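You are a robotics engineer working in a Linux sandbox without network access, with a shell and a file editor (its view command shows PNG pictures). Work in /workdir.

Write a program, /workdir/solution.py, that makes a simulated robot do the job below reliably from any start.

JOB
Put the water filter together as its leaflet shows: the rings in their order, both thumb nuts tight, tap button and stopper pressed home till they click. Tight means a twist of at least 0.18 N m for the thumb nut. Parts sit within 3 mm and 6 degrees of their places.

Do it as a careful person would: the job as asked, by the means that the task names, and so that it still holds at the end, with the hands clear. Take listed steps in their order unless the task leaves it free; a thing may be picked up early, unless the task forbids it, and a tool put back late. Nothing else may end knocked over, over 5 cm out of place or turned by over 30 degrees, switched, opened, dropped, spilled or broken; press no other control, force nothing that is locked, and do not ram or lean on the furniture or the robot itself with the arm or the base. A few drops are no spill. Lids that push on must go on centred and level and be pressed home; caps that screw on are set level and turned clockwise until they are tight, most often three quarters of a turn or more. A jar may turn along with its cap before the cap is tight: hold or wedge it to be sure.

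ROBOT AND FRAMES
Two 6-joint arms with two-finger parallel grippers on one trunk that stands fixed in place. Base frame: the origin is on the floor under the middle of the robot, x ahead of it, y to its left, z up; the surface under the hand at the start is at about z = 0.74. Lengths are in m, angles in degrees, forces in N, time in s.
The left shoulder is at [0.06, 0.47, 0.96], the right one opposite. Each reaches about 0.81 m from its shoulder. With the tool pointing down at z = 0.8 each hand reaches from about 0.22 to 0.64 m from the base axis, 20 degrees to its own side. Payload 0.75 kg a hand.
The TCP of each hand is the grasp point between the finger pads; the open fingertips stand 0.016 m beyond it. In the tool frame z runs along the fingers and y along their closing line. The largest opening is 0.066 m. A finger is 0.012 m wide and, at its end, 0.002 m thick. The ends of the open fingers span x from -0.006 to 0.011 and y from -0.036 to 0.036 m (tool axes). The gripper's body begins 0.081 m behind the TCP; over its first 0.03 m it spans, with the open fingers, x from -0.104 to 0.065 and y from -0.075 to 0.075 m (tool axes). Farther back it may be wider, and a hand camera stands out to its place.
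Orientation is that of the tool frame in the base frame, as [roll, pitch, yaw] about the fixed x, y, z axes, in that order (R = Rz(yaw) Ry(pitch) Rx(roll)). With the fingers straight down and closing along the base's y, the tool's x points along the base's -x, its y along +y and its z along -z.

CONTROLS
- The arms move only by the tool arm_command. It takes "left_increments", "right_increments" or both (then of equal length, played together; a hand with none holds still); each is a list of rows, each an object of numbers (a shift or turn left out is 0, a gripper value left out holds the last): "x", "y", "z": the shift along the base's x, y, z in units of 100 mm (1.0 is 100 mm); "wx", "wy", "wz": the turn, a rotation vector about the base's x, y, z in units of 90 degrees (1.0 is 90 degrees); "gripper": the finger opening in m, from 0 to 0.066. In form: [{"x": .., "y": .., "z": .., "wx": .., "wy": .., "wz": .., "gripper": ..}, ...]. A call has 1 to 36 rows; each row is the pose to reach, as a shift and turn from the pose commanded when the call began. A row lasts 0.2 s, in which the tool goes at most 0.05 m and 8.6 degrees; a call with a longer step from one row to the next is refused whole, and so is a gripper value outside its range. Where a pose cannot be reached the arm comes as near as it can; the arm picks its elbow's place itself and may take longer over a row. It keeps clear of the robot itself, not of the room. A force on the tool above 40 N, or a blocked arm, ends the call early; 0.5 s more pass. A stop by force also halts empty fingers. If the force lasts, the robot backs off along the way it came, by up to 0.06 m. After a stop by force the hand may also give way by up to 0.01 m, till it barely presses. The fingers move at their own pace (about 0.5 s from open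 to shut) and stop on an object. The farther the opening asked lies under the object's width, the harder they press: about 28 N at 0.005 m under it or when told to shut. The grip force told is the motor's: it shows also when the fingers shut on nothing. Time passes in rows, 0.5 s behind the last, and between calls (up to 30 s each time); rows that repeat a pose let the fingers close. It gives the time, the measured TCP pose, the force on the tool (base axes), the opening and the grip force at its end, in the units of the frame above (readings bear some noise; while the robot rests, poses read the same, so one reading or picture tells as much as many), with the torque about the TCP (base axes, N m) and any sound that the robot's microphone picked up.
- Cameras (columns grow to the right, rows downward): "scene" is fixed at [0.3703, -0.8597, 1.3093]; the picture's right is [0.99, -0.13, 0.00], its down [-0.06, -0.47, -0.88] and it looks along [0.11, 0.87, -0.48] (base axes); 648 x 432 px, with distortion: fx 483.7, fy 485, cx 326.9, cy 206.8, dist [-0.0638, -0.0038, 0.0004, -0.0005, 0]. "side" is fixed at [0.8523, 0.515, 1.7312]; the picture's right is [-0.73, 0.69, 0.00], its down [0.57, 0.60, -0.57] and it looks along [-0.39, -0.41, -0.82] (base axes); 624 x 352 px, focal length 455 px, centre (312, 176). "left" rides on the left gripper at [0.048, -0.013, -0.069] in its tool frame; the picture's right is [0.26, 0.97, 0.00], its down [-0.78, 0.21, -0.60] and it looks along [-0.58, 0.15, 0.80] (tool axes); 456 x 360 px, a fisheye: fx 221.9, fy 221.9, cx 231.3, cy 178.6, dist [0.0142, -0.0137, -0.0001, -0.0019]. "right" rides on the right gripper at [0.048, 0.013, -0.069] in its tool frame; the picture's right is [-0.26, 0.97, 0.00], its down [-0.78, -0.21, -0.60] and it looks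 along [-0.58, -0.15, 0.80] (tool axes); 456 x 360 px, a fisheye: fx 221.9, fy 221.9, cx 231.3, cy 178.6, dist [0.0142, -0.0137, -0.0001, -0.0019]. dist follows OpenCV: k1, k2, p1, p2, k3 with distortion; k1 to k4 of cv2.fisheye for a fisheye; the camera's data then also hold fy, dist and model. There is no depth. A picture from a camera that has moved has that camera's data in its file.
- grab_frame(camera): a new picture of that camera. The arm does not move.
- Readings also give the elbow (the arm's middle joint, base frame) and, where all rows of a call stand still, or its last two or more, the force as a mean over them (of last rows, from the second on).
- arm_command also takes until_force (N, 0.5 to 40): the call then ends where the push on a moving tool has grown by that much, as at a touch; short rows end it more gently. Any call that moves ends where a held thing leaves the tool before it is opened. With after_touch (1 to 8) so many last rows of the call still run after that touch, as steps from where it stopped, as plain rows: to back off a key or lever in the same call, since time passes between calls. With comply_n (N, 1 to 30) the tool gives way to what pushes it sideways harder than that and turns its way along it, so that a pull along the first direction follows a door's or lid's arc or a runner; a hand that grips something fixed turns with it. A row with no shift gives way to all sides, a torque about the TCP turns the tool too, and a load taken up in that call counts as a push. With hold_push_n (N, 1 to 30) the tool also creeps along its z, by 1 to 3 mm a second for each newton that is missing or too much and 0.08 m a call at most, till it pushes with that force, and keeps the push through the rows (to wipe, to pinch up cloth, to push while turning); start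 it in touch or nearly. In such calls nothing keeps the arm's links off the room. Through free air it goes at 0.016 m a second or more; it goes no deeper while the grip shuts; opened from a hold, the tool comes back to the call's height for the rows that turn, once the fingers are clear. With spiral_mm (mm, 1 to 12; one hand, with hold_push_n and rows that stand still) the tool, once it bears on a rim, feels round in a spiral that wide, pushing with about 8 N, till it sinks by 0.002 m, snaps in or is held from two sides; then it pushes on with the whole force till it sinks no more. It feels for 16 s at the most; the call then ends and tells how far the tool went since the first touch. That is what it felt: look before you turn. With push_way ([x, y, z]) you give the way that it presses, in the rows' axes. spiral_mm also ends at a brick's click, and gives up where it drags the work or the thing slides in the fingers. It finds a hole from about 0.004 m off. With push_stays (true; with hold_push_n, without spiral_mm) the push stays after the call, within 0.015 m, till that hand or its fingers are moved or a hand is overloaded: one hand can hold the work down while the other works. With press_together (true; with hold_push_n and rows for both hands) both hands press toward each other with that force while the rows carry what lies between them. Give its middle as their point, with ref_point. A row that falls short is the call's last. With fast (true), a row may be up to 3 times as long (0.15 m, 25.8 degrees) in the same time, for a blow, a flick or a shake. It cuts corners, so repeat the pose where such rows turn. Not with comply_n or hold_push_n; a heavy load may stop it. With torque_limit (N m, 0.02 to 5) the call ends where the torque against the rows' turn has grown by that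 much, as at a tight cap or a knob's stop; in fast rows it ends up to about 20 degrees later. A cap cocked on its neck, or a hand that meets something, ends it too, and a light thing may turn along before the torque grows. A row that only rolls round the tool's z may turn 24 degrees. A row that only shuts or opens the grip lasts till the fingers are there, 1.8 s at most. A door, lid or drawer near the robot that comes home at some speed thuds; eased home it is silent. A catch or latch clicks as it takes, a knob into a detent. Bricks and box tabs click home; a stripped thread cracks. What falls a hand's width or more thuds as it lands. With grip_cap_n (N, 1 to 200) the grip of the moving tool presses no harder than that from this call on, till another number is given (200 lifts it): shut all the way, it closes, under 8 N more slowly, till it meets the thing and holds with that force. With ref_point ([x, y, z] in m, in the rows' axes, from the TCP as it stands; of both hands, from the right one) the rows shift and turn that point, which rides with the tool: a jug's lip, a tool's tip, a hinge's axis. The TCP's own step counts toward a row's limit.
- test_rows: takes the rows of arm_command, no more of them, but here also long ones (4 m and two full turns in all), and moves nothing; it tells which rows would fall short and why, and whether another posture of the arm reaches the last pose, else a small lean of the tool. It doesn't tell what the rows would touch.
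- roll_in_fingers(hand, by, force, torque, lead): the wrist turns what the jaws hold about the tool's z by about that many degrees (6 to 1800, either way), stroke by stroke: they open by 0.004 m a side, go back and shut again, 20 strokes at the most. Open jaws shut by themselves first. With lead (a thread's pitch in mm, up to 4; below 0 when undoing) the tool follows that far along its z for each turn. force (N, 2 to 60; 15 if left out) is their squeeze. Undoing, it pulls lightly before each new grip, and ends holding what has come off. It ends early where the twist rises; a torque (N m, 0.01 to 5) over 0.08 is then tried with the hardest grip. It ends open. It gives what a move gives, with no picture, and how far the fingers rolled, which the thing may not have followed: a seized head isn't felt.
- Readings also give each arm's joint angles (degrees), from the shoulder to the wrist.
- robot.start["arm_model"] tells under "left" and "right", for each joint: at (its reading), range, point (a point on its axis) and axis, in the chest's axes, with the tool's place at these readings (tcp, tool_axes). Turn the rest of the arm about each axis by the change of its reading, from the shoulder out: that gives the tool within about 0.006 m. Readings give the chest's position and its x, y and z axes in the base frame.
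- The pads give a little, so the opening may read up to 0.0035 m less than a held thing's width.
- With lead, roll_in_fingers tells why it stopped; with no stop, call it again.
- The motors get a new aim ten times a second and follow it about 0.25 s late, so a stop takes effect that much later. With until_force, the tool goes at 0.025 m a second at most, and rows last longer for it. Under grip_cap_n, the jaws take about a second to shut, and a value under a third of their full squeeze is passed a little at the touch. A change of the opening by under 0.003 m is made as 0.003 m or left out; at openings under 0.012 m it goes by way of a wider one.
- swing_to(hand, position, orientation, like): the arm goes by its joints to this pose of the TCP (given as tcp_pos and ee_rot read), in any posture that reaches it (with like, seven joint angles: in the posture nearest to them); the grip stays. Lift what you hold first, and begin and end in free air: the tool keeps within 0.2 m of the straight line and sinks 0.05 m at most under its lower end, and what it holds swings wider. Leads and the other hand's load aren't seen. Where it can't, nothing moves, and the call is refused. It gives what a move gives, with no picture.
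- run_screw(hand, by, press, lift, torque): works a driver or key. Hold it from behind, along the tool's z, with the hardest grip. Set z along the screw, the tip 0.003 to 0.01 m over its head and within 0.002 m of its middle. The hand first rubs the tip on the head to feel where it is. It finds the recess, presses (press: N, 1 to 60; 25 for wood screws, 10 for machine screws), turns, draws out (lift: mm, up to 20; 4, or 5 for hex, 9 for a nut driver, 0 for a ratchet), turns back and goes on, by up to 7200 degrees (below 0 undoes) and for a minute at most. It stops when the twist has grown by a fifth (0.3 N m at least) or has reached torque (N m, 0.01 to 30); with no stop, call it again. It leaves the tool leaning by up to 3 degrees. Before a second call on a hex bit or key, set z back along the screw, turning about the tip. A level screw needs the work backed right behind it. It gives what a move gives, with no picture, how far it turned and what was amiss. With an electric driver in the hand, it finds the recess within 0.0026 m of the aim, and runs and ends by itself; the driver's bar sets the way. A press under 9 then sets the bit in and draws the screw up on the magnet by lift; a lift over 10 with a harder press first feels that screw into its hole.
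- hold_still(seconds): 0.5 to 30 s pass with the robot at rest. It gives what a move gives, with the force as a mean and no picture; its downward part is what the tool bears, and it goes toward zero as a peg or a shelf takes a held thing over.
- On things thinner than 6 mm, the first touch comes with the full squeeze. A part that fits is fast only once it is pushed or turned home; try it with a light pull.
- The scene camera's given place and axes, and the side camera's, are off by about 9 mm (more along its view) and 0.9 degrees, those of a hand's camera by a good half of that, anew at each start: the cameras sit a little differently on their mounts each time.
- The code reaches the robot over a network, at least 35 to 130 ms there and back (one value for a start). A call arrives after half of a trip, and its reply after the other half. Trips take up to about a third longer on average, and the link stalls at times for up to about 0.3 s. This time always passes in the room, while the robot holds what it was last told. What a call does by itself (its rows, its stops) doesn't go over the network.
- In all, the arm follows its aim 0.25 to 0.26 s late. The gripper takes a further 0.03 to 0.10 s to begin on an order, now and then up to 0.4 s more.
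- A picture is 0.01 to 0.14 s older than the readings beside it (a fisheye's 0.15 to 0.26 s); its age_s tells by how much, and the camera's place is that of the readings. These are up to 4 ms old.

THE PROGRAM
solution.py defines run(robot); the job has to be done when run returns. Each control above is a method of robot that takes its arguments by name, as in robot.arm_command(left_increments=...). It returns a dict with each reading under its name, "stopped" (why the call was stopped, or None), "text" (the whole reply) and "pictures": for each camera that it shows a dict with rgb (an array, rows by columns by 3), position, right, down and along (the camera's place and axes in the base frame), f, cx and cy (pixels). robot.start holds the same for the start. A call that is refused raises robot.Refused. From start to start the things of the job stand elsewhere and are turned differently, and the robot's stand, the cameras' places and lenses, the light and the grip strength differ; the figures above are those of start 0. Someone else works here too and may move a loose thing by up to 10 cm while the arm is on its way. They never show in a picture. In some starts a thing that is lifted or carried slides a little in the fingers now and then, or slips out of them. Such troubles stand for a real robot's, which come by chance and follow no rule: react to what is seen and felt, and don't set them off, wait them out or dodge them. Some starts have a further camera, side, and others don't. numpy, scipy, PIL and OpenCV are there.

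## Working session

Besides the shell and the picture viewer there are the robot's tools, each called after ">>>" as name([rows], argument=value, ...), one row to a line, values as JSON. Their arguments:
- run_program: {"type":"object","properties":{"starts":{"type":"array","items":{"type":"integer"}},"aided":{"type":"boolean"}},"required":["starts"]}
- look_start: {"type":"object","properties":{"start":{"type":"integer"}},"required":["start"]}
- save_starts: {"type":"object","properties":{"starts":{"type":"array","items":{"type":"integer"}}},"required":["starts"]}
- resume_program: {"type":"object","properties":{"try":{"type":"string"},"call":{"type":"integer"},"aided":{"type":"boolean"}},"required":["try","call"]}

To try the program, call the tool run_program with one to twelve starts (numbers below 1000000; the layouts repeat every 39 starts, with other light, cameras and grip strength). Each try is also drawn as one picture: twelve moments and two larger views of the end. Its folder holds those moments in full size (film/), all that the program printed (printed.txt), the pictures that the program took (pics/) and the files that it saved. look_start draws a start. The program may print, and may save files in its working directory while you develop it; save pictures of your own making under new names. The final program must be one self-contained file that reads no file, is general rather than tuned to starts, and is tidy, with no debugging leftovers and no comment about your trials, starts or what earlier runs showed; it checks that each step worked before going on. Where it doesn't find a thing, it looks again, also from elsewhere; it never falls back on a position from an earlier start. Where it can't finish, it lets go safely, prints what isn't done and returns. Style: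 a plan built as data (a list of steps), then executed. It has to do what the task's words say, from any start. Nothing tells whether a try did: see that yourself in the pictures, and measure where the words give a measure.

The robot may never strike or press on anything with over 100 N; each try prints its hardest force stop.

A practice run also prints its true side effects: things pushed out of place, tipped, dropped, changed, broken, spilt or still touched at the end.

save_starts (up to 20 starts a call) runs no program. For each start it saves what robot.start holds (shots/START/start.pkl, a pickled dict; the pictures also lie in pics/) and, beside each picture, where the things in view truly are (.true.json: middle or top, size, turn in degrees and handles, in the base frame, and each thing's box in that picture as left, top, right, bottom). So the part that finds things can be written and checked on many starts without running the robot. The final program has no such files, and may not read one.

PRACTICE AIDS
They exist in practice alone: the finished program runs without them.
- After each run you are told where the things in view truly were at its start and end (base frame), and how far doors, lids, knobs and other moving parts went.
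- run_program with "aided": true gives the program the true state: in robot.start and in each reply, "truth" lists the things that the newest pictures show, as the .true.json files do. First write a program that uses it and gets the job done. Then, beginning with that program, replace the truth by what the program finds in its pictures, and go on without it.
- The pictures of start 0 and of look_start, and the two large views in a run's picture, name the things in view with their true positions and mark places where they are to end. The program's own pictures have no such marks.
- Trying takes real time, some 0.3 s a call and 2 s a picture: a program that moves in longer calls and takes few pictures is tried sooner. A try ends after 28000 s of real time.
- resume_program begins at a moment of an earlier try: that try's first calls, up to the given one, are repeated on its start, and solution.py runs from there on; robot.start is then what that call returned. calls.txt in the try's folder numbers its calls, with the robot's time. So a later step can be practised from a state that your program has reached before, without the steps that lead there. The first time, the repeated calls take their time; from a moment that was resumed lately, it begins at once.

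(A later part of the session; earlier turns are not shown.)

```bash
cd /workdir; cat src/a_geom.py src/b_kinematics.py src/c_camera.py
```

```text
import math
from dataclasses import dataclass, field, replace
from itertools import product

import cv2
import numpy as np
from scipy.linalg import block_diag
from scipy.ndimage import map_coordinates, maximum_filter
from scipy.optimize import minimize
from scipy.signal import fftconvolve
from scipy.sparse.csgraph import dijkstra
from scipy.spatial import ConvexHull, cKDTree
from scipy.spatial.transform import Rotation

# ---------------------------------------------------------------- geometry

UP = np.array([0.0, 0.0, 1.0])
CORNERS = 0.012 * np.array([[1, 0, 0], [-1, 0, 0], [0, 1, 0], [0, -1, 0]])
HANDS = ("left", "right")
rad, deg = math.radians, math.degrees
norm = np.linalg.norm


def unit(v):
    return np.asarray(v, float) / max(norm(v), 1e-12)


def turn(vector):
    """Rotation matrix of a rotation vector."""
    return cv2.Rodrigues(np.asarray(vector, float))[0]


def turn_vector(matrix):
    return Rotation.from_matrix(matrix).as_rotvec()


def turn_onto(a, b):
    """The smallest rotation that takes direction a to direction b."""
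    axis = np.cross(a, b)
    if norm(axis) < 1e-9:
        axis = np.cross(a, [1.0, 0.0, 0.0] if abs(a[0]) < 0.9 else [0.0, 1.0, 0.0])
    return turn(unit(axis) * angle_between(a, b))


def angle_between(a, b):
    return math.atan2(norm(np.cross(a, b)), float(np.dot(a, b)))


def skew(v):
    return np.array([[0.0, -v[2], v[1]], [v[2], 0.0, -v[0]], [-v[1], v[0], 0.0]])


def pose(position=(0.0, 0.0, 0.0), rotation=None):
    T = np.eye(4)
    T[:3, 3] = position
    if rotation is not None:
        T[:3, :3] = rotation
    return T


def inverse(T):
    return pose(-T[:3, :3].T @ T[:3, 3], T[:3, :3].T)


def carry(T, points):
    """Points given in frame T, expressed in the outer frame; for many frames, one set of points for each."""
    return np.asarray(points, float) @ np.swapaxes(T[..., :3, :3], -1, -2) + (T[:3, 3] if T.ndim == 2 else T[:, None, :3, 3])


def shifted(T, shift):
    T = T.copy()
    T[..., :3, 3] += shift
    return T


def spun(angle):
    return pose(rotation=turn(angle * UP))


def nudged(T, step):
    """T moved by a small shift and turn, both given in its own axes."""
    return T @ pose(step[:3], turn(step[3:]))


def difference(A, B):
    """The step, in the axes of A, that takes A to B."""
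    D = inverse(A) @ B
    return np.r_[D[:3, 3], turn_vector(D[:3, :3])]


def adjoint(T):
    """Maps a step in the axes of T to the same motion as a step in the outer frame."""
    A = np.zeros((6, 6))
    A[:3, :3] = A[3:, 3:] = T[:3, :3]
    A[:3, 3:] = skew(T[:3, 3]) @ T[:3, :3]
    return A


def turned_about(T, point, vector):
    R = turn(vector)
    return pose(point + R @ (T[:3, 3] - point), R @ T[:3, :3])


def slanted(tilt, heading):
    return turn(heading * UP) @ turn([0, rad(tilt), 0]) @ UP


def tilt_of(T):
    return deg(angle_between(T[:3, 2], UP))


# ---------------------------------------------------------------- arm kinematics

UPPER_ARM = np.array([0.0596, 0.0, 0.3])
FOREARM, WRIST_TO_TCP = 0.3, 0.1997
LINKS = np.array([[0, 0, 0], [0, 0, 0], UPPER_ARM, [0, 0, 0], [0, 0, FOREARM], [0, 0, 0]], float)
JOINT_AXES = (2, 1, 1, 2, 1, 2)
LEEWAY = rad(7)


def joint_frames(angles):
    """The frames after each joint and that of the tool, from the shoulder; for one posture or many."""
    angles = np.asarray(angles, float)
    frames, T = [], np.eye(4)
    for joint, axis in enumerate(JOINT_AXES):
        a, b = (axis + 1) % 3, (axis + 2) % 3
        step = np.tile(pose(LINKS[joint]), angles.shape[:-1] + (1, 1))
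        step[..., a, a] = step[..., b, b] = np.cos(angles[..., joint])
        step[..., b, a] = np.sin(angles[..., joint])
        step[..., a, b] = -step[..., b, a]
        T = T @ step
        frames.append(T)
    return frames + [T @ pose(WRIST_TO_TCP * UP)]


def jacobian(angles):
    """Shift and turn of the tool, in the shoulder's axes, for each joint's turn."""
    *frames, tool = joint_frames(angles)
    axes = np.array([T[:3, axis] for T, axis in zip(frames, JOINT_AXES)])
    origins = np.array([T[:3, 3] for T in frames])
    return np.hstack([np.cross(axes, tool[:3, 3] - origins), axes]).T


def joint_angles(T):
    """The posture (elbow up, wrist bent forward) for tool poses from the shoulder; NaN beyond reach."""
    wrist = T[..., :3, 3] - WRIST_TO_TCP * T[..., :3, 2]
    upper, crank = norm(UPPER_ARM), math.atan2(UPPER_ARM[0], UPPER_ARM[2])
    bend = ((wrist ** 2).sum(-1) - upper ** 2 - FOREARM ** 2) / (2 * upper * FOREARM)
    bend = np.arccos(np.where(abs(bend) < 1.01, bend.clip(-1, 1), np.nan))
    lean = (np.arctan2(np.hypot(wrist[..., 0], wrist[..., 1]), wrist[..., 2])
            - np.arctan2(FOREARM * np.sin(bend), upper + FOREARM * np.cos(bend)))
    arm = [np.arctan2(wrist[..., 1], wrist[..., 0]), lean - crank, bend + crank]
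    forearm = joint_frames(np.stack(arm + [np.zeros_like(bend)] * 3, -1))[2]
    M = np.swapaxes(forearm[..., :3, :3], -1, -2) @ T[..., :3, :3]
    return np.stack(arm + [np.arctan2(M[..., 1, 2], M[..., 0, 2]), np.arccos(np.clip(M[..., 2, 2], -1, 1)),
                           np.arctan2(M[..., 2, 1], -M[..., 2, 0])], -1)


def comfort(angles):
    """How far postures stay from the joints' ends, a stretched elbow and a straight wrist; below 0 they are barred."""
    low, high = np.radians([[-120, -95, 21, -150, 14, -168], [120, 69.5, 168, 150, 122, 168]])
    return np.nan_to_num(np.minimum(angles - low, high - angles).min(-1), nan=-1.0)


class Calibration:
    """How an arm truly stands for its readings: joint offsets, then shoulder and camera mount errors."""

    def __init__(self, shoulder, mount):
        self.shoulder, self.read_mount = pose(shoulder), mount
        self.errors, self.expected = np.zeros(18), np.zeros(18)
        self.spread = np.repeat([0.015, 0.05, 0.003, 0.007, 4e-4, 0.002], 3)

    def root(self):
        return nudged(self.shoulder, self.errors[6:12])

    def mount(self):
        return nudged(self.read_mount, self.errors[12:])

    def frames(self, angles):
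        root = self.root()
        return [root @ T for T in joint_frames(angles + self.errors[:6])]

    def tool(self, angles):
        return self.frames(angles)[-1]

    def angles(self, tool):
        return joint_angles(inverse(self.root()) @ tool) - self.errors[:6]

    def read_tool(self, angles):
        return self.shoulder @ joint_frames(angles)[-1]

    def read_angles(self, tool):
        return joint_angles(inverse(self.shoulder) @ tool)

    def camera_slopes(self, angles):
        """Derivative of the camera's pose, as a step in its own axes, by the errors."""
        true = angles + self.errors[:6]
        tool, mount = joint_frames(true)[-1], self.mount()
        joints = adjoint(inverse(mount)) @ np.kron(np.eye(2), tool[:3, :3].T) @ jacobian(true)
        return np.hstack([joints, adjoint(inverse(tool @ mount)), np.eye(6)])


# ---------------------------------------------------------------- cameras

PINCH = np.array([0.003, 0.0, 0.011])
# A finger in the tool frame, y counted outward from its pad: three outline edges, and two convex blocks.
FINGER_EDGES = 1e-3 * np.array([[[8.3, 2.9, 13.5], [13.8, 15.0, -14.6]],
                                [[5.3, 0.1, 15.9], [-0.1, 0.0, 15.6]],
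                                [[-2.7, 0.2, 13.3], [-23.2, 6.1, -42.2]]])
FINGER_BLOCKS = [1e-3 * np.array(corners) for corners in (
    [[7.4, 0, 16], [-1.9, 0, 15.6], [7.8, 1.9, 16], [-1.9, 1.9, 15.6], [-28.2, 7.6, -57], [-28.2, 27, -42],
     [19.7, 27, -42], [21.5, 8, -57], [-28.2, 8, -80], [-28.2, 27, -80], [21, 27, -80], [21, 8, -80]],
    [[x, y, z] for y in (6, 27) for x, z in ((15, -38), (25, -45), (29, -52), (28, -60), (21, -68), (10, -60))])]
FINGER_PLANES = [np.unique(ConvexHull(corners).equations.round(6), axis=0) for corners in FINGER_BLOCKS]

COLOURS = {
    "blue": lambda r, g, b: ((b - r) / b - 0.05) / 0.2,
    "red": lambda r, g, b: np.minimum(((r - g) / r - 0.08) / 0.1, ((b - g) / r + 0.12) / 0.08),
    "yellow": lambda r, g, b: ((g - b - 1.2 * (r - g).clip(0)) / g - 0.15) / 0.15,
    "black": lambda r, g, b: np.minimum((150 - r) / 40, (0.35 - abs(r - b) / r) / 0.1),
    "white": lambda r, g, b: np.minimum((b - 80) / 40, (0.3 - abs(r - b) / r) / 0.15),
}
TINTS = ("blue", "red", "yellow", "black")


class Picture:
    """One picture with its lens. Points are in the camera's own frame."""

    def __init__(self, data):
        self.rgb = np.asarray(data["rgb"], np.uint8)
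        self.height, self.width = self.rgb.shape[:2]
        self.focal = np.array([data["f"], data.get("fy", data["f"])], float)
        self.centre = np.array([data["cx"], data["cy"]], float)
        self.fisheye = data.get("model") == "fisheye"
        self.dist = np.asarray(data.get("dist", np.zeros(5)), float)
        axes = np.column_stack([data["right"], data["down"], data["along"]])
        self.read_pose = pose(data["position"], Rotation.from_matrix(axes).as_matrix())
        self.smooth = cv2.GaussianBlur(self.rgb.astype(np.float32), (0, 0), 0.7)
        self.likenesses = {}

    def project(self, P):
        P = np.asarray(P, float)
        k = self.dist
        if self.fisheye:
            r = np.hypot(P[..., 0], P[..., 1]) + 1e-12
            a = np.minimum(np.arctan2(r, P[..., 2]), 1.35)
            s = a * a
            xy = P[..., :2] * (a * (1 + s * (k[0] + s * (k[1] + s * (k[2] + s * k[3])))) / r)[..., None]
        else:
            x, y = np.moveaxis(np.clip(P[..., :2] / np.maximum(P[..., 2:], 1e-6), -1.1, 1.1), -1, 0)
            s = x * x + y * y
            gain = 1 + s * (k[0] + s * (k[1] + s * k[4]))
            xy = np.stack([x * gain + 2 * k[2] * x * y + k[3] * (s + 2 * x * x),
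                           y * gain + k[2] * (s + 2 * y * y) + 2 * k[3] * x * y], -1)
        return xy * self.focal + self.centre

    def rays(self, pixels):
        pixels = np.asarray(pixels, float).reshape(-1, 1, 2)
        K = np.array([[self.focal[0], 0, self.centre[0]], [0, self.focal[1], self.centre[1]], [0, 0, 1]])
        undistort = cv2.fisheye.undistortPoints if self.fisheye else cv2.undistortPoints
        xy = undistort(pixels, K, self.dist).reshape(-1, 2)
        rays = np.column_stack([xy, np.ones(len(xy))])
        return rays / norm(rays, axis=1, keepdims=True)

    def slopes(self, P):
        """Derivative of the pixel by the point, as an array [point, pixel axis, space axis]."""
        steps = 1e-5 * np.eye(3)[:, None]
        return np.moveaxis(self.project(P + steps) - self.project(P), 0, -1) / 1e-5

    def contains(self, pixels, margin=3):
        inside = np.all((pixels > margin) & (pixels < [self.width - margin, self.height - margin]), axis=-1)
        return inside & ((not self.fisheye) | (norm(pixels - self.centre, axis=-1) < 1.06 * self.focal[0] - margin))

    def sample(self, pixels, image=None):
        image = self.smooth if image is None else image
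        return cv2.remap(image, pixels.astype(np.float32), None, cv2.INTER_LINEAR, borderMode=cv2.BORDER_REPLICATE)

    def likeness(self, colour):
        """For each pixel, from 0 to 1, how much it looks like a part of this colour."""
        if colour not in self.likenesses:
            self.likenesses[colour] = COLOURS[colour](*np.moveaxis(self.smooth + 8, -1, 0)).clip(0, 1).astype(np.float32)
        return self.likenesses[colour]


def behind_fingers(eye, points, opening, margin=0.001):
    """Which points (tool frame) a finger hides from the eye."""
    hidden = np.zeros(len(points), bool)
    for side in (1, -1):
        start, end = (p * [1, side, 1] - [0, opening / 2, 0] for p in (eye, points))
        for planes in FINGER_PLANES:
            outside = planes[:, :3] @ start + planes[:, 3] - margin
            rate = (end - start) @ planes[:, :3].T + 1e-12
            crossing = -outside / rate
            enter = np.where(rate < 0, crossing, 0).max(1)
            hidden |= enter < np.where(rate > 0, crossing, 1).min(1).clip(max=1)
    return hidden


def finger_outline(picture, mount, opening):
    """Points along the fingers' outline in the tool frame, and the outward normals of their pixels."""
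    points, normals = [], []
    for side in (1, -1):
        for (start, end), count, sense in zip(FINGER_EDGES, (14, 7, 21), (1, -1, -1)):
            line = (np.linspace(start, end, count) + [0, opening / 2, 0]) * [1, side, 1]
            tangent = np.gradient(picture.project(carry(inverse(mount), line)), axis=0)
            points.append(line)
            normals.append(tangent[:, ::-1] * [1, -1] * side * sense / norm(tangent, axis=1, keepdims=True))
    return np.vstack(points), np.vstack(normals)


def mount_from_fingers(pictures, mount, opening):
    """The camera's true pose in the tool frame, from the dark outline of the fingers in its pictures."""
    picture, given = pictures[0], mount
    shade = np.mean([np.log(each.smooth[..., 0] + 15) for each in pictures], axis=0)
    points, normals = finger_outline(picture, mount, opening)
    across = normals * picture.focal / norm(points - mount[:3, 3], axis=1, keepdims=True)
    for step, count in ((0.002, 9), (0.001, 5), (0.0005, 4)):
        shifts = step * (np.indices((2 * count + 1,) * 3).reshape(3, -1).T - count)
        pixels = picture.project((points - mount[:3, 3] - shifts[:, None]) @ mount[:3, :3])
        rise = picture.sample(pixels + step * across, shade) - picture.sample(pixels - step * across, shade)
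        near_tips = rise.clip(0, 0.7).reshape(len(shifts), 2, 6, 7)[:, :, :4].mean(3)
        mount = shifted(mount, shifts[np.log(near_tips + 0.03).sum((1, 2)).argmax()])
    shade = np.mean([each.smooth[..., 0] for each in pictures], axis=0)
    along = np.arange(-2.5, 2.6, 0.25)
    stiffness = np.diag([0.0] * 3 + [0.007 ** -2] * 3)
    for _ in range(5):
        P = carry(inverse(mount), points)
        rise = np.diff(picture.sample(picture.project(P)[:, None] + normals[:, None] * along[:, None], shade)).clip(0)
        peak = (rise - 0.6 * rise.max(1, keepdims=True)).clip(0) + 1e-9
        offset = peak @ (along[1:] - 0.125) / peak.sum(1)
        weight = (rise.max(1) / 3).clip(0, 1) / (1 + (offset / 0.7) ** 2)
        push = np.einsum("ni,nij->nj", normals, picture.slopes(P))
        J = -np.hstack([push, np.cross(P, push)])
        mount = nudged(mount, np.linalg.solve((J.T * weight) @ J + stiffness,
                                              J.T @ (weight * offset) + stiffness @ difference(mount, given)))
    return mount
```

```bash
cd /workdir; cat src/d_shapes.py src/e_fitting.py
```

```text
# ---------------------------------------------------------------- shapes

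TABLE, BOARD = 0.740, 0.752


class Kind:
    """A sort of part, made of upright tubes: inner and outer radius, bottom, top, x, y (mm).

    The grip is given by its width, its height and its distance from the axis. Clearness is how well its edges show."""

    def __init__(self, name, colour, tubes, grip=(0, 0, 0), glass=(), count=2, two_faced=False, clearness=1.0):
        self.name, self.colour, self.count, self.two_faced, self.clearness = name, colour, count, two_faced, clearness
        self.solids = 1e-3 * np.array([list(tube) + [0] * (6 - len(tube)) for tube in [*tubes, *glass]], float)
        self.tubes = self.solids[:len(tubes)]
        self.width, self.grip_height, self.grip_radius = 1e-3 * np.array(grip)
        self.radius = self.tubes[:, 1].max()
        self.bottom, self.top = self.tubes[:, 2].min(), self.tubes[:, 3].max()
        self.extent = math.hypot(self.radius, max(self.top, -self.bottom))
        self.rims = self._rims()

    def _rims(self):
        """Points along all circular edges: place, tangent, outward direction, spacing."""
        rows = []
        for inner, outer, low, high, x, y in self.tubes:
            for radius, outward in ((outer, 1), (inner, -1)) if inner else ((outer, 1),):
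                count = int(np.clip(radius / 0.0005, 12, 96))
                angle = (np.arange(count) + 0.5) * 2 * math.pi / count
                spoke = np.column_stack([np.cos(angle), np.sin(angle), np.zeros(count)])
                for z, upward in ((low, -1), (high, 1)):
                    rows.append(np.column_stack([radius * spoke + [x, y, z], np.cross(UP, spoke),
                                                 outward * spoke + upward * UP,
                                                 np.full(count, radius * 2 * math.pi / count)]))
        rows = np.vstack(rows)
        beside = 2e-4 * rows[:, 6:9] * [1, 1, -1]
        return rows[np.minimum(self.distance(rows[:, :3] + beside, self.tubes), self.distance(rows[:, :3] - beside, self.tubes)) > 0]

    def edges(self, eye):
        """The rims and the side outlines that can be seen from the eye, in the same form."""
        rows = [self.rims]
        for _, outer, low, high, x, y in self.tubes:
            distance, count = math.hypot(eye[0] - x, eye[1] - y), min(int((high - low) / 0.003), 24)
            for side in (-1, 1) if distance > outer and count else ():
                angle = math.atan2(eye[1] - y, eye[0] - x) + side * math.acos(outer / distance)
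                c, s, step = math.cos(angle), math.sin(angle), (high - low) / count
                rows.append(np.array([[x + outer * c, y + outer * s, low + (i + 0.5) * step, 0, 0, 1, c, s, 0, step]
                                      for i in range(count)]))
        rows = np.vstack(rows)
        return rows[self.depth(eye, rows[:, :3] + 3e-4 * rows[:, 6:9]) < 1e-5]

    def depth(self, eye, points, beyond=0.0):
        """How far the lines from the eye to the points, and so much beyond, run inside the body."""
        inner, outer, low, high = self.tubes.T[:4]
        way = points - eye
        length = norm(way, axis=1, keepdims=True)
        way = way / length + 1e-12
        first, second = (low - eye[2]) / way[:, 2:], (high - eye[2]) / way[:, 2:]
        enter, leave = np.minimum(first, second).clip(0), np.minimum(np.maximum(first, second), length + beyond)
        offset = eye[:2] - self.tubes[:, 4:]
        flat = (way[:, :2] ** 2).sum(1, keepdims=True)
        nearest = -(way[:, :2] @ offset.T) / flat
        total = 0.0
        for radius, sign in ((outer, 1), (inner, -1)):
            half = np.sqrt((nearest ** 2 - ((offset ** 2).sum(1) - radius ** 2) / flat).clip(0))
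            total = total + sign * (np.minimum(leave, nearest + half) - np.maximum(enter, nearest - half)).clip(0)
        return total.sum(1)

    def distance(self, points, tubes=None):
        """Distance of points from the body; negative inside."""
        inner, outer, low, high, x, y = (self.solids if tubes is None else tubes).T
        radius, z = np.hypot(points[..., :1] - x, points[..., 1:2] - y), points[..., 2:]
        across, along = np.maximum(radius - outer, np.where(inner > 0, inner - radius, -1)), np.maximum(low - z, z - high)
        return (np.hypot(across.clip(0), along.clip(0)) + np.maximum(across, along).clip(max=0)).min(-1)


RODS = Kind("rods", None, [(0, 3.8, 133.4, 219.2, 0, 39), (0, 3.8, 133.4, 219.2, 0, -39)])
TAP = Kind("tap", None, [(0, 11, 39, 62.4, 116.1), (0, 3.3, 62.4, 75, 116.1)])
BASE = Kind("base", None, [(0, 87.7, 0, 38), (0, 85, 38, 123.4), (0, 88.1, 123.4, 133.4), (76, 78.7, 133.4, 142.8),
                           *1e3 * RODS.tubes, *1e3 * TAP.tubes], glass=[(0, 13, 22, 60, 100)], count=1)
BUTTON = Kind("tap button", "red", [(3.8, 13.4, -8.5, 3), (0, 13.4, 3, 7), (0, 12.2, 7, 9)], grip=(26, 0, 0), count=1)
SEAT = Kind("rubber seat", "blue", [(5.9, 28, -4.5, 4.5)], grip=(56, 2, 0), two_faced=True)
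MINERAL = Kind("mineral ring", "red", [(5.8, 20, -9, 9)], grip=(40, 0, 0), two_faced=True)
CARBON = Kind("carbon ring", "black", [(5.8, 19.9, -9, 9)], grip=(40, 0, 0), two_faced=True)
SAND = Kind("sand ring", "yellow", [(5.7, 20, -9, 9)], grip=(40, 0, 0), two_faced=True)
CANDLE = Kind("ceramic candle", "white", [(22, 26.7, -31.3, 29.1), (4.1, 23.6, 25, 31)], grip=(54, 14, 0), clearness=0.65)
NUT = Kind("thumb nut", "blue", [(3.9, 9, -8, -4), (3.9, 14.3, -4, 8)], grip=(29, 1, 0))
TANK = Kind("upper tank", None, [(81.7, 86.4, -52.5, -42), (82, 86.4, 40, 52)], grip=(5, 36, 84),
            glass=[(82, 86, -42, 40)], count=1, two_faced=True)
LID = Kind("tank lid", None, [(0, 79, -17, -8), (0, 88.2, -8, -5), (14.5, 18.5, -5, 17)], grip=(37, 6, 0), count=1)
STOPPER = Kind("filler stopper", "blue", [(0, 12.4, -12.5, -2.6), (0, 19, -2.6, 11), (0, 17.6, 11, 12.5)], grip=(38, 6, 0), count=1, clearness=0.9)
RINGS = (MINERAL, CARBON, SAND)
KINDS = (BASE, BUTTON, SEAT, MINERAL, CARBON, SAND, CANDLE, NUT, TANK, LID, STOPPER)
# The large things, each with the height at which a small part that falls on it comes to lie.
DECKS = {BASE: 0.1334, TANK: TANK.bottom, LID: -0.005}


def lying(kind, place, axis, ground):
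    """The pose of a part at a place, with its axis along a direction and its lowest point on the ground."""
    rotation = turn_onto(UP, axis)
    return pose([*place[:2], ground - (kind.rims[:, :3] @ rotation[2]).min()], rotation)


# ---------------------------------------------------------------- fitting shapes to pictures

FLAT = np.array([0.02, 0.02, 1e-4, 2e-4, 2e-4, 1e-4])
STANDING = np.array([0.02, 0.02, 1e-4, 1e-4, 1e-4, 0.1])
LOOSE = np.array([0.02, 0.02, 0.02, 0.3, 0.3, 1e-4])
NEARLY = np.array([0.003, 0.003, 0.0015, 0.03, 0.03, 1e-4])
UPRIGHT = np.array([0.003, 0.003, 0.003, 0.01, 0.01, 1e-4])
GRIPPED = np.array([0.004, 1e-4, 0.004, 1e-4, 1e-4, 1e-4])
PIVOTED = np.array([0.004, 1e-4, 0.004, 1e-4, 0.15, 1e-4])
TWISTED = np.array([0.004, 2e-4, 0.004, 0.06, 0.15, 1e-4])


@dataclass(eq=False)
class Thing:
    """A part, with its pose in the room (in the tool frame while held) and how sure that is, in its own axes."""
    kind: Kind
    pose: np.ndarray
    spread: np.ndarray = field(default_factory=FLAT.copy)
    holder: Calibration = None
    stretch: tuple = (1.0, 1.0, 1.0)
    doubted: bool = False

    @property
    def place(self):
        return self.pose[:3, 3]

    @property
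    def axis(self):
        return self.pose[:3, 2]

    def stiffness(self):
        """Inverse covariance of the pose's error. The spread of a held thing is that at the pinch."""
        at = adjoint(pose(-carry(inverse(self.pose), PINCH))) if self.holder else np.eye(6)
        return at.T @ np.diag(self.spread ** -2.0) @ at


@dataclass(eq=False)
class View:
    """A picture, where it was taken from, and the error found in that."""
    picture: Picture
    calibration: Calibration
    angles: np.ndarray
    opening: float
    error: np.ndarray = field(default_factory=lambda: np.zeros(6))
    known: tuple = (None, None)

    def camera(self):
        state = self.error.tobytes() + self.calibration.errors.tobytes()
        if self.known[0] != state:
            self.known = state, nudged(self.calibration.tool(self.angles) @ self.calibration.mount(), self.error)
        return self.known[1]

    def stiffness(self):
        """Inverse covariance of the camera's error: mostly play in the arm's joints."""
        play = self.calibration.camera_slopes(self.angles)[:, :6] * np.repeat([6e-4, 0.0012], 3)
        return np.linalg.inv(np.diag(np.repeat([2e-4, 5e-4], 3) ** 2) + play @ play.T)

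    def locate(self, thing, camera):
        """The thing's pose in the camera's frame."""
        return inverse(thing.holder.mount() if thing.holder else camera) @ thing.pose

    def sees(self, points, others, camera):
        """Which points (camera frame) lie in the picture, clear of the fingers and of other things."""
        seen = self.picture.contains(self.picture.project(points))
        if seen.any():
            mount = self.calibration.mount()
            seen &= ~behind_fingers(mount[:3, 3], carry(mount, points), self.opening)
        ways = points / norm(points, axis=1, keepdims=True)
        for other in others if seen.any() else ():
            if other.holder in (None, self.calibration):
                T = self.locate(other, camera)
                if (norm(T[:3, 3]) ** 2 - (ways @ T[:3, 3]) ** 2).min() < other.kind.extent ** 2:
                    seen &= other.kind.depth(inverse(T)[:3, 3], carry(inverse(T), points)) < 5e-4
        return seen


@dataclass
class Edges:
    """Points on a thing's edges as one view should show them."""
    pixels: np.ndarray
    normals: np.ndarray
    slopes: np.ndarray
    share: np.ndarray
    outline: np.ndarray
    points: np.ndarray


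def expected_edges(view, thing, others=()):
    camera, picture = view.camera(), view.picture
    T = view.locate(thing, camera)
    if thing.holder not in (None, view.calibration) or angle_between(T[:3, 3], UP) > 1.1 + thing.kind.extent / norm(T[:3, 3]):
        return None
    eye = inverse(T)[:3, 3] / thing.stretch
    T[:3, :3] *= thing.stretch
    rows = thing.kind.edges(eye)
    if len(rows):
        rows = rows[view.sees(carry(T, rows[:, :3]), [other for other in others if other is not thing], camera)]
    if len(rows) < 6:
        return None
    points, outward = rows[:, :3], rows[:, 6:9]
    seen = carry(T, points)
    slopes = picture.slopes(seen) @ T[:3, :3]
    tangents = np.einsum("nij,nj->ni", slopes, rows[:, 3:6])
    stretch = norm(tangents, axis=1) + 1e-9
    normals = tangents[:, ::-1] * [1, -1] / stretch[:, None]
    normals *= np.where(np.einsum("ni,nij,nj->n", normals, slopes, outward) < 0, -1, 1)[:, None]
    push = np.einsum("ni,nij->nj", normals, slopes)
    return Edges(picture.project(seen), normals, np.hstack([push, np.cross(points, push)]),
                 (stretch * rows[:, 9] / 4).clip(max=1), thing.kind.depth(eye, points + 3e-4 * outward, 1.0) < 1e-5, points)


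def contrast(change):
    """Strength of a change in colour; hue counts for more than brightness."""
    grey = change.mean(-1)
    return np.sqrt(0.5 * grey ** 2 + 1.5 * ((change - grey[..., None]) ** 2).sum(-1))


def nearest_edges(picture, edges, reach, colour=None):
    """Offset to the likeliest edge across each expected point, and how much it counts."""
    along = np.arange(-reach - 1, reach + 1.01, 0.5)
    line = edges.pixels[:, None] + edges.normals[:, None] * along[:, None]
    sideways = (edges.normals[:, ::-1] * [1, -1])[:, None]
    profile = sum(picture.sample(line + step * sideways) for step in (-1, 0, 1)) / 3
    strength, along = contrast(profile[:, 2:] - profile[:, :-2]), along[1:-1]
    before, peak, after = strength[:, :-2], strength[:, 1:-1], strength[:, 2:]
    merit = np.sqrt(peak) * np.exp(-0.5 * (along[1:-1] / reach) ** 2) * ((peak >= before) & (peak > after))
    if colour not in (None, "white"):
        inside, outside = (picture.sample(line[:, 2:-2] + step * edges.normals[:, None], picture.likeness(colour))
                           for step in (-2, 2))
        merit *= np.where(edges.outline[:, None], 0.3 + (inside - outside).clip(0), 0.3 + inside)
    best = np.arange(len(merit)), merit.argmax(1)
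    before, peak, after = before[best], peak[best], after[best]
    offset = along[1:-1][best[1]] + 0.25 * ((before - after) / (before - 2 * peak + after - 1e-9)).clip(-2, 2)
    return offset, ((peak - 2.5) / 8).clip(0, 1) * (merit[best] > 0) * edges.share


def adjust(views, things, reaches=(5, 3, 2, 2), others=(), cameras=False, calibrations=()):
    """Moves things, and if asked the cameras and calibrations, till the things' edges lie on those in the pictures."""
    free_views = list(views) if cameras else []
    blocks = [*things, *free_views, *calibrations]
    ends = np.cumsum([18 if isinstance(block, Calibration) else 6 for block in blocks])
    slots = {id(block): np.arange(start, end) for block, start, end in zip(blocks, np.r_[0, ends], ends)}
    expected = [thing.pose for thing in things]
    prior = block_diag(*[block.stiffness() for block in [*things, *free_views]], *[np.diag(arm.spread ** -2.0) for arm in calibrations])
    for reach in reaches:
        pull = prior @ np.concatenate([difference(thing.pose, start) for thing, start in zip(things, expected)]
                                      + [-view.error for view in free_views]
                                      + [arm.expected - arm.errors for arm in calibrations])
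        terms = []
        for view in views:
            camera = view.camera()
            moves, index = (np.eye(6), slots[id(view)]) if cameras else (np.zeros((6, 0)), np.arange(0))
            if view.calibration in calibrations:
                moves = np.hstack([moves, view.calibration.camera_slopes(view.angles)])
                index = np.r_[index, slots[id(view.calibration)]]
            for thing in things:
                edges = expected_edges(view, thing, dict.fromkeys([*things, *others]))
                if edges:
                    seen_from = 0 * moves if thing.holder else -adjoint(inverse(view.locate(thing, camera))) @ moves
                    terms.append((np.r_[slots[id(thing)], index], edges.slopes @ np.hstack([np.eye(6), seen_from]),
                                  edges.outline, *nearest_edges(view.picture, edges, reach, thing.kind.colour)))
        step = np.zeros(ends[-1])
        for scale in (reach, reach / 2, max(reach / 4, 0.6)):
            H, b = prior.copy(), pull.copy()
            for index, J, outline, offset, weight in terms:
                weight = weight / (1 + ((offset - J @ step[index]) / scale) ** 2)
                # An outline may look a little too wide or narrow all round, through blur and glare.
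                widen = weight * outline
                weighted = J.T * weight - np.outer(J.T @ widen, widen) / (widen.sum() + 0.25 ** -2)
                H[np.ix_(index, index)] += weighted @ J
                b[index] += weighted @ offset
            step = np.linalg.solve(H, b)
        for thing in things:
            thing.pose = nudged(thing.pose, step[slots[id(thing)]])
        for view in free_views:
            view.error = view.error + step[slots[id(view)]]
        for arm in calibrations:
            arm.errors = arm.errors + step[slots[id(arm)]]


def agreement(views, thing, others=()):
    """The share of a thing's expected edges that the views show."""
    found, total = 0.0, 4.0
    for view in views:
        edges = expected_edges(view, thing, others)
        if edges:
            tolerance = max(1.0, 7e-4 * np.median(norm(edges.slopes[:, :3], axis=1)))
            offset, weight = nearest_edges(view.picture, edges, round(2 * tolerance), thing.kind.colour)
            found, total = found + weight @ np.exp(-(offset / tolerance) ** 2), total + edges.share.sum()
    return found / total / thing.kind.clearness


def refit(views, thing, others=(), reaches=(8, 5, 3, 2, 2)):
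    """Fits a thing from where it is thought to be. Tells how well it then agrees with the views."""
    adjust(views, [thing], reaches, others)
    return agreement(views, thing, others)


def colouring(views, thing, others=()):
    """How much of its colour a thing shows along the inside of its edges."""
    found, total = 0.0, 4.0
    for view in views:
        edges = expected_edges(view, thing, others)
        if edges:
            inside = view.picture.sample((edges.pixels - 1.5 * edges.normals)[None], view.picture.likeness(thing.kind.colour))
            found, total = found + inside[0] @ edges.share, total + edges.share.sum()
    return found / total
```

```bash
cd /workdir; cat src/f_arm.py src/g_room.py
```

```text
# ---------------------------------------------------------------- moving an arm

WIDE_OPEN, LIGHT_PUSH = 0.066, 3.0
# The joints are springs with dry friction that grows with their load.
LINK_WEIGHTS = (16.0, 10.0, 4.0)
SAG = np.radians([0.0, 0.205, 0.18, 0.55, 0.45, 0.0])
GIVE = np.radians([0.44, 0.205, 0.18, 0.9, 0.8, 2.8])
STICTION = np.radians([0.26, 0.11, 0.11, 0.1, 0.08, 0.27])
DRAG = np.radians([0.0, 0.1, 0.1, 0.0, 0.0, 0.0])


class Trouble(Exception):
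    """A step did not work out."""


class Stopped(Trouble):
    """A move ended early."""


def sag_and_friction(angles, push=(0.0, 0.0, 0.0)):
    """How far a command has to lead each joint to bear the arm and a push at the tool, and how much more to move it."""
    *frames, tool = joint_frames(angles)
    ends = [T[:3, 3] for T in (frames[1], frames[2], frames[4], tool)]
    levers = [weight * (end - start) for weight, start, end in zip(LINK_WEIGHTS, ends, ends[1:])]
    weight = np.array([T[:3, axis] @ np.cross(sum(levers[first:], np.zeros(3)), UP)
                       for T, axis, first in zip(frames, JOINT_AXES, (0, 0, 1, 2, 2, 3))])
    load = np.dot(push, jacobian(angles)[:3])
    return SAG * weight + GIVE * load, STICTION + DRAG * abs(weight + load)


def straight_path(start, goal, step, turn_step=5.0):
    """Evenly spaced poses on the line from start (left out) to goal."""
    shift, vector = goal[:3, 3] - start[:3, 3], turn_vector(goal[:3, :3] @ start[:3, :3].T)
    count = max(1, math.ceil(norm(shift) / step), math.ceil(deg(norm(vector)) / turn_step))
    return np.array([pose(start[:3, 3] + part * shift, turn(part * vector) @ start[:3, :3])
                     for part in np.arange(1, count + 1) / count])


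def joint_path(postures, step=0.03, turn_step=6.5):
    """Postures along the joints' straight way through the given ones (the first left out), a row apart."""
    path = []
    for start, end in zip(postures, postures[1:]):
        tools = joint_frames(np.linspace(start, end, 9))[-1]
        shift = norm(np.diff(tools[:, :3, 3], axis=0), axis=1).max()
        swing = Rotation.from_matrix(tools[1:, :3, :3] @ np.swapaxes(tools[:-1, :3, :3], 1, 2)).magnitude().max()
        count = math.ceil(max(8 * shift / step, deg(8 * swing) / turn_step, deg(abs(end - start).max()) / 10, 1e-3))
        path.extend(np.linspace(start, end, count + 1)[1:])


class Arm:
    """One arm, moved in true poses. It keeps track of its command (the aim) and of how far that leads each joint."""

    def __init__(self, robot, name):
        self.robot, self.name = robot, name
        start = robot.start
        shoulder = np.add(start["chest position"], start["arm_model"][name]["point"][1])
        mount = inverse(self.read_pose(start)) @ Picture(start["pictures"][name]).read_pose
        self.calibration = Calibration(shoulder, mount)
        self.held, self.clicked = None, False
        self.note(start)
        self.take_aim_at_rest()

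    def take_aim_at_rest(self):
        """Takes the aim to be the one that holds the arm where it is."""
        self.lead = sag_and_friction(self.angles)[0]
        self.aim, self.aim_checks = self.calibration.read_tool(self.angles + self.lead), 0

    def read_pose(self, reply):
        rotation = Rotation.from_euler("xyz", reply[self.name + "_ee_rot"], degrees=True)
        return pose(reply[self.name + "_tcp_pos"], rotation.as_matrix())

    def note(self, reply):
        self.reply = reply
        self.angles = self.calibration.read_angles(self.read_pose(reply))
        self.opening = reply[self.name + "_opening"]
        self.clicked |= "snap" in str(reply.get("heard"))

    @property
    def tool(self):
        return self.calibration.tool(self.angles)

    @property
    def leeway(self):
        """How far a move may go into barred postures: at least as far as the arm is in them now."""
        return max(LEEWAY, rad(1) - comfort(self.angles))

    def send(self, aims, grip=None, **options):
        """Plays aims as rows."""
        rows = []
        for T in np.vstack([straight_path(start, end, 0.045, 8.5) for start, end in zip([self.aim, *aims], aims)]):
            shift, vector = T[:3, 3] - self.aim[:3, 3], turn_vector(T[:3, :3] @ self.aim[:3, :3].T)
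            rows.append(dict(zip(("x", "y", "z", "wx", "wy", "wz"), np.r_[shift / 0.1, vector / rad(90)].round(6).tolist())))
            if grip is not None:
                rows[-1]["gripper"] = float(np.clip(grip, 0, WIDE_OPEN))
        self.note(self.robot.arm_command(**{self.name + "_increments": rows}, **options))
        self.aim = aims[-1]
        if self.reply["stopped"]:
            self.take_aim_at_rest()
            raise Stopped(f"the {self.name} arm was stopped: {self.reply['stopped']}")

    def follow(self, postures, grip=None, push=(0.0, 0.0, 0.0), checks=2, **options):
        """Goes through the postures, leading each joint by its sag and friction.

        In free air the aim is checked at the end, and a miss is made up for."""
        if comfort(postures).min() < -self.leeway:
            raise Trouble(f"the {self.name} arm cannot go that way")
        last, run = self.angles, np.zeros(6)
        for batch in np.array_split(postures, math.ceil(len(postures) / 28)):
            aims = []
            for posture in batch:
                sag, friction = sag_and_friction(posture, push)
                self.lead = (self.lead + 12 * (posture - last)).clip(sag - friction, sag + friction)
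                run = np.where(run * (posture - last) < 0, 0, run) + posture - last
                aims.append(self.calibration.read_tool(posture + self.lead))
                last = posture
            self.send(aims + aims[-1:] * 2, grip, **options)
        if checks and self.check_aim(last + self.lead, abs(run) > rad(1.5)) > 0.003:
            self.follow(postures[-1:], checks=checks - 1)

    def check_aim(self, aimed, sliding):
        """Corrects the aim as it is believed to stand, by where the joints have come to rest. Tells by how much."""
        sag, friction = sag_and_friction(self.angles)
        lead = np.where(sliding, self.lead, (aimed - self.angles).clip(sag - friction, sag + friction))
        step = difference(self.aim, self.calibration.read_tool(self.angles + lead))
        self.aim_checks = 1 if norm(step[:3]) > 0.006 else min(self.aim_checks + 1, 4)
        self.aim = nudged(self.aim, step / self.aim_checks)
        return norm(step[:3]) / self.aim_checks

    def go_straight(self, goal, step=0.015, **options):
        self.follow(self.calibration.angles(straight_path(self.tool, goal, step)), **options)

    def creep(self, aim, rows, way=-UP):
        """Creeps along a way for so many rows, pushing lightly. Tells how far it went."""
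        before, start = self.angles, self.tool
        self.send([aim] * rows, hold_push_n=LIGHT_PUSH, push_way=way.tolist())
        went = (self.tool - start)[:3, 3] @ way
        sag, friction = sag_and_friction(self.angles, LIGHT_PUSH * way * (rows > 2 and went < 0.008))
        self.lead = (self.lead + 12 * (self.angles - before)).clip(sag - friction, sag + friction)
        crept = (self.calibration.read_tool(self.angles + self.lead) - self.aim)[:3, 3] @ way
        self.aim, self.aim_checks = shifted(self.aim, crept * way), 1
        return went

    def close_in(self, goal, point, way=-UP):
        """Creeps the last stretch to a goal while the wrist, which sticks least, steers a point of the tool.

        Tells how far short of the goal it has been held up."""
        high, low = shifted(goal, -0.03 * way), shifted(goal, -0.02 * way)
        self.follow(self.calibration.angles(np.vstack([straight_path(self.tool, high, 0.01), straight_path(high, low, 0.004)])))
        self.send([turned_about(self.aim, self.calibration.shoulder[:3, 3], -self.lead[0] * UP)])
        self.lead[0], progress, across = 0.0, [1.0], np.eye(3) - np.outer(way, way)
        while True:
            miss = carry(goal, point) - carry(self.tool, point)
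            if miss @ way < 0.001 or sum(progress[-4:]) < 0.001 or len(progress) > 40:
                return miss @ way
            steering = np.linalg.pinv(-across @ skew(self.tool[:3, :3] @ (point + WRIST_TO_TCP * UP)), 0.4)
            vector = 0.8 * steering @ miss * (norm(across @ miss) > 4e-4)
            aim = turned_about(self.aim, carry(self.aim, -WRIST_TO_TCP * UP), vector)
            progress.append(self.creep(aim, 1 if miss @ way < 0.007 else 2, way))

    def lower(self, height):
        """Creeps down till the tool is at a height or comes to rest on something. Tells how far above that height it is."""
        for _ in range(12):
            left = self.tool[2, 3] - height
            if left < 0.001 or self.creep(self.aim, 8 if left > 0.012 else 5) < 0.0012:
                break
        return self.tool[2, 3] - height

    def relax(self):
        """Takes back any push, so that the tool stays where it is when the fingers open."""
        self.lead = sag_and_friction(self.angles)[0]
        self.send([self.calibration.read_tool(self.angles + self.lead)] * 2)

        self.send([self.aim] * 3, opening)

    def look(self):
        picture = Picture(self.robot.grab_frame(camera=self.name)["pictures"][self.name])
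        return View(picture, self.calibration, self.angles, self.opening)


# ---------------------------------------------------------------- keeping clear

BOARD_SIZE = np.array([0.165, 0.44])
PLATFORM_FRONT, PLATFORM_TOP = 0.17, 0.833
BACK_OF_TABLE, LEAFLET_TOP = 0.58, 0.98


def finger_balls():
    """Points on one finger (y outward from its pad), each with the room it should keep."""
    balls = []
    for z in (16, 9, 1, -8, -18, -30, -42, -56, -70, -84):
        back = 16 - z
        xs = np.linspace(-1.9 - 0.36 * back, 29 if z < -45 else 7.8 + 0.205 * back, 2 + (back > 10) + (back > 40))
        balls += [(x, y, z, 0.05 * back) for x in xs for y in (0.1 * back, min(1.9 + 0.43 * back, 27))]
    return 1e-3 * np.array(balls)


FINGER_BALLS = finger_balls()
HAND_BALLS = 1e-3 * np.array(
    [(x, y, z, 4) for x in (-20, 20) for y in (-73, -45, 45, 73) for z in (-80, -98)]
    + [(0, y, -92, 16) for y in (-58, -30, 0, 30, 58)]
    + [(x, y, z, size) for y in (-9, 9) for x, z, size in ((51, -79, 14), (32, -92, 13), (-92, -119, 24))]
    + [(-60, 0, -121, 19), (-38, 0, -119, 18), (0, 0, -120, 31), (0, 0, -160, 37), (0, 0, -200, 40)])


def gripper_balls(opening):
    finger = FINGER_BALLS + [0, opening / 2, 0, 0]
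    return np.vstack([finger, finger * [1, -1, 1, 1], HAND_BALLS])


def arm_balls(calibration, postures, opening, load=None):
    """Centres [posture, ball, axis] and radii of balls that cover the forearm, the gripper and what it holds."""
    frames = calibration.frames(postures)
    balls = gripper_balls(opening)
    if load is not None:
        rim = carry(load.pose, load.kind.rims[::6, :3])
        balls = np.vstack([balls, np.column_stack([rim, np.full(len(rim), 0.002)])])
    forearm = np.outer([0, 0.06, 0.12, 0.18, 0.24], UP)
    return (np.concatenate([carry(frames[-1], balls[:, :3]), carry(frames[2], forearm)], axis=1),
            np.r_[balls[:, 3], 0.05, 0.04, 0.035, 0.035, 0.04])


def box_distance(excess):
    """Distance from a box, given how far points lie beyond it along each axis."""
    return norm(excess.clip(0), axis=-1) + excess.max(-1).clip(max=0)


def detours(start, goal):
    """Ways for the joints from start to goal, by their corners: straight, raised from the shoulder, then at random."""
    lifts, dice = np.outer([0, 5, 10, 16, 24, 34], [0, -rad(1), 0, 0, 0, 0]), np.random.default_rng(0)
    for up, down in sorted(np.ndindex(6, 6), key=sum):
        yield [start] + [start + lifts[up]] * bool(up) + [goal + lifts[down]] * bool(down) + [goal]
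    for scatter in np.radians(np.linspace(3, 25, 400)):
        corners = dice.normal([start, (start + goal) / 2, goal] + dice.choice(lifts, 3), scatter)
        if comfort(corners).min() > 0:
            yield [start, *corners, goal]


class Room:
    """What stands around: the table, the board, the parts and the robot."""

    def __init__(self, arms):
        self.arms, self.things = arms, []
        self.board = self.backdrop = None
        self.whim, self.balked = np.zeros(6), []

    def beyond_board(self, points):
        """How far points lie outside the board, along each of its axes."""
        return abs(carry(inverse(self.board), points)) - np.r_[BOARD_SIZE, (BOARD - TABLE) / 2]

    def ground_distance(self, points):
        if self.board is None:
            return points[..., 2] - BOARD - BASE.top
        return np.minimum(points[..., 2] - TABLE, box_distance(self.beyond_board(points)))

    def level_at(self, place, inset=0.0):
        """The height of what bears a small part at a place: the base's plate, the lid, the board (so far in) or the table."""
        decks = [thing.place[2] + DECKS[thing.kind] for thing in self.around()
                 if thing.kind in DECKS and norm(thing.place[:2] - place[:2]) < thing.kind.radius]
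        return max(decks, default=BOARD if self.beyond_board(np.r_[place[:2], BOARD])[:2].max() < -inset else TABLE)

    def lacks(self, kind):
        return sum(thing.kind is kind and not thing.doubted for thing in self.things) < kind.count

    def around(self, thing=None):
        """The other things that stand in the room."""
        return [other for other in self.things if other is not thing and not other.holder]

    def gap_at(self, place):
        """How far a place on the table lies outside the nearest thing's circle."""
        return min([norm(thing.place[:2] - place[:2]) - thing.kind.radius for thing in self.around()], default=1.0)

    def misfit(self, thing):
        """From 0 up, how unlikely a thing's pose is: floating over what bears it, sunk in that, toppling, or another's own."""
        points, tilt = carry(thing.pose, thing.kind.rims[:, :3]), tilt_of(thing.pose)
        gap = min([other.kind.distance(carry(inverse(other.pose), points)).min() for other in self.around(thing)], default=1.0)
        propped = gap < 0.005 or abs(self.beyond_board(thing.place)[:2].max()) < thing.kind.extent
        toppling = not propped and (3 < tilt < 50 or 128 < tilt < 177)
        taken = any(norm(other.place - thing.place) < 0.008 and abs(other.kind.radius - thing.kind.radius) < 0.004
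                    for other in self.around(thing))
        return 15 * max(abs(min(gap, self.ground_distance(points).min())) - 0.002, 0.0) + 0.25 * toppling + taken

    def strain(self, postures):
        """A cost for postures near the joints' ends, with the wrist far turned, or like one in which an attempt went wrong.

        The whim lets a new attempt differ from the last."""
        shunned = sum(3 * np.exp(-(norm(postures - posture, axis=1) / rad(25)) ** 2) for posture in self.balked)
        return 3 * np.exp(-comfort(postures).clip(0) / rad(8)) + np.nan_to_num(
            0.15 * (postures[:, 3] ** 2 + postures[:, 5] ** 2) + 1.5 * np.sin(postures @ self.whim) ** 2 + shunned)

    def clearance(self, arm, postures, opening, load=None, things=None, leeway=0.0, wary=False):
        """For each posture the least room that the arm and its load keep, at most 0.03.

        If wary, only half of the room counts that is left behind the fingers."""
        room = np.full(len(postures), -1.0)
        allowed = np.flatnonzero(comfort(postures) > -leeway)
        for first in range(0, len(allowed), 500):
            index = allowed[first:first + 500]
            points, radii = arm_balls(arm.calibration, postures[index], opening, load)
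            gaps = np.minimum(self.ground_distance(points), self.fixture_distance(arm, points)) - radii
            for thing in self.around() if things is None else things:
                near = norm(points - thing.place, axis=-1) < thing.kind.extent + radii + 0.03
                distance = thing.kind.distance(carry(inverse(thing.pose), points[near]))
                gaps[near] = np.minimum(gaps[near], distance - np.broadcast_to(radii, near.shape)[near])
            room[index] = np.minimum(gaps, gaps / (1 + wary * (radii > 0.003))).min(1).clip(max=0.03)
        return room

    def fixture_distance(self, arm, points):
        """Distance from the robot's platform, the arm's own foot and whatever stands behind the board."""
        shoulder = arm.calibration.shoulder[:3, 3]
        distance = np.minimum(box_distance(points[..., ::2] - [PLATFORM_FRONT, PLATFORM_TOP]), box_distance(np.stack(
            [norm(points[..., :2] - shoulder[:2], axis=-1) - 0.103, points[..., 2] - shoulder[2] - 0.04], -1))) - 0.01
        far = points[..., 0] > BACK_OF_TABLE - 0.06
        if self.backdrop is not None and far.any():
            sideways = self.backdrop.query(points[far][:, :2], distance_upper_bound=0.08)[0].clip(max=1)
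            distance[far] = np.minimum(distance[far], np.hypot(sideways, (points[far][:, 2] - LEAFLET_TOP).clip(0)))
        return distance

    def route(self, arm, goal, opening):
        """Postures on a clear way to the goal."""
        first, last = self.clearance(arm, np.array([arm.angles, goal]), opening, arm.held, leeway=np.inf)
        best, most = None, -np.inf
        for count, corners in enumerate(detours(arm.angles, goal)):
            path = joint_path(corners, 0.012, 4)
            room = self.clearance(arm, path, opening, arm.held, leeway=arm.leeway)
            gain = 0.002 * np.arange(len(path)) - 0.001
            wanted = np.minimum(first + gain, last + gain[::-1]).clip(max=0.02)
            if np.all(room > wanted.clip(max=0.004) - 0.001) and (room - wanted).min() > most:
                best, most = corners, (room - wanted).min()
            if most >= (0 if count < 36 else -0.008):
                break
        if best is None:
            raise Trouble(f"there is no clear way for the {arm.name} arm")
        return joint_path(best)
```

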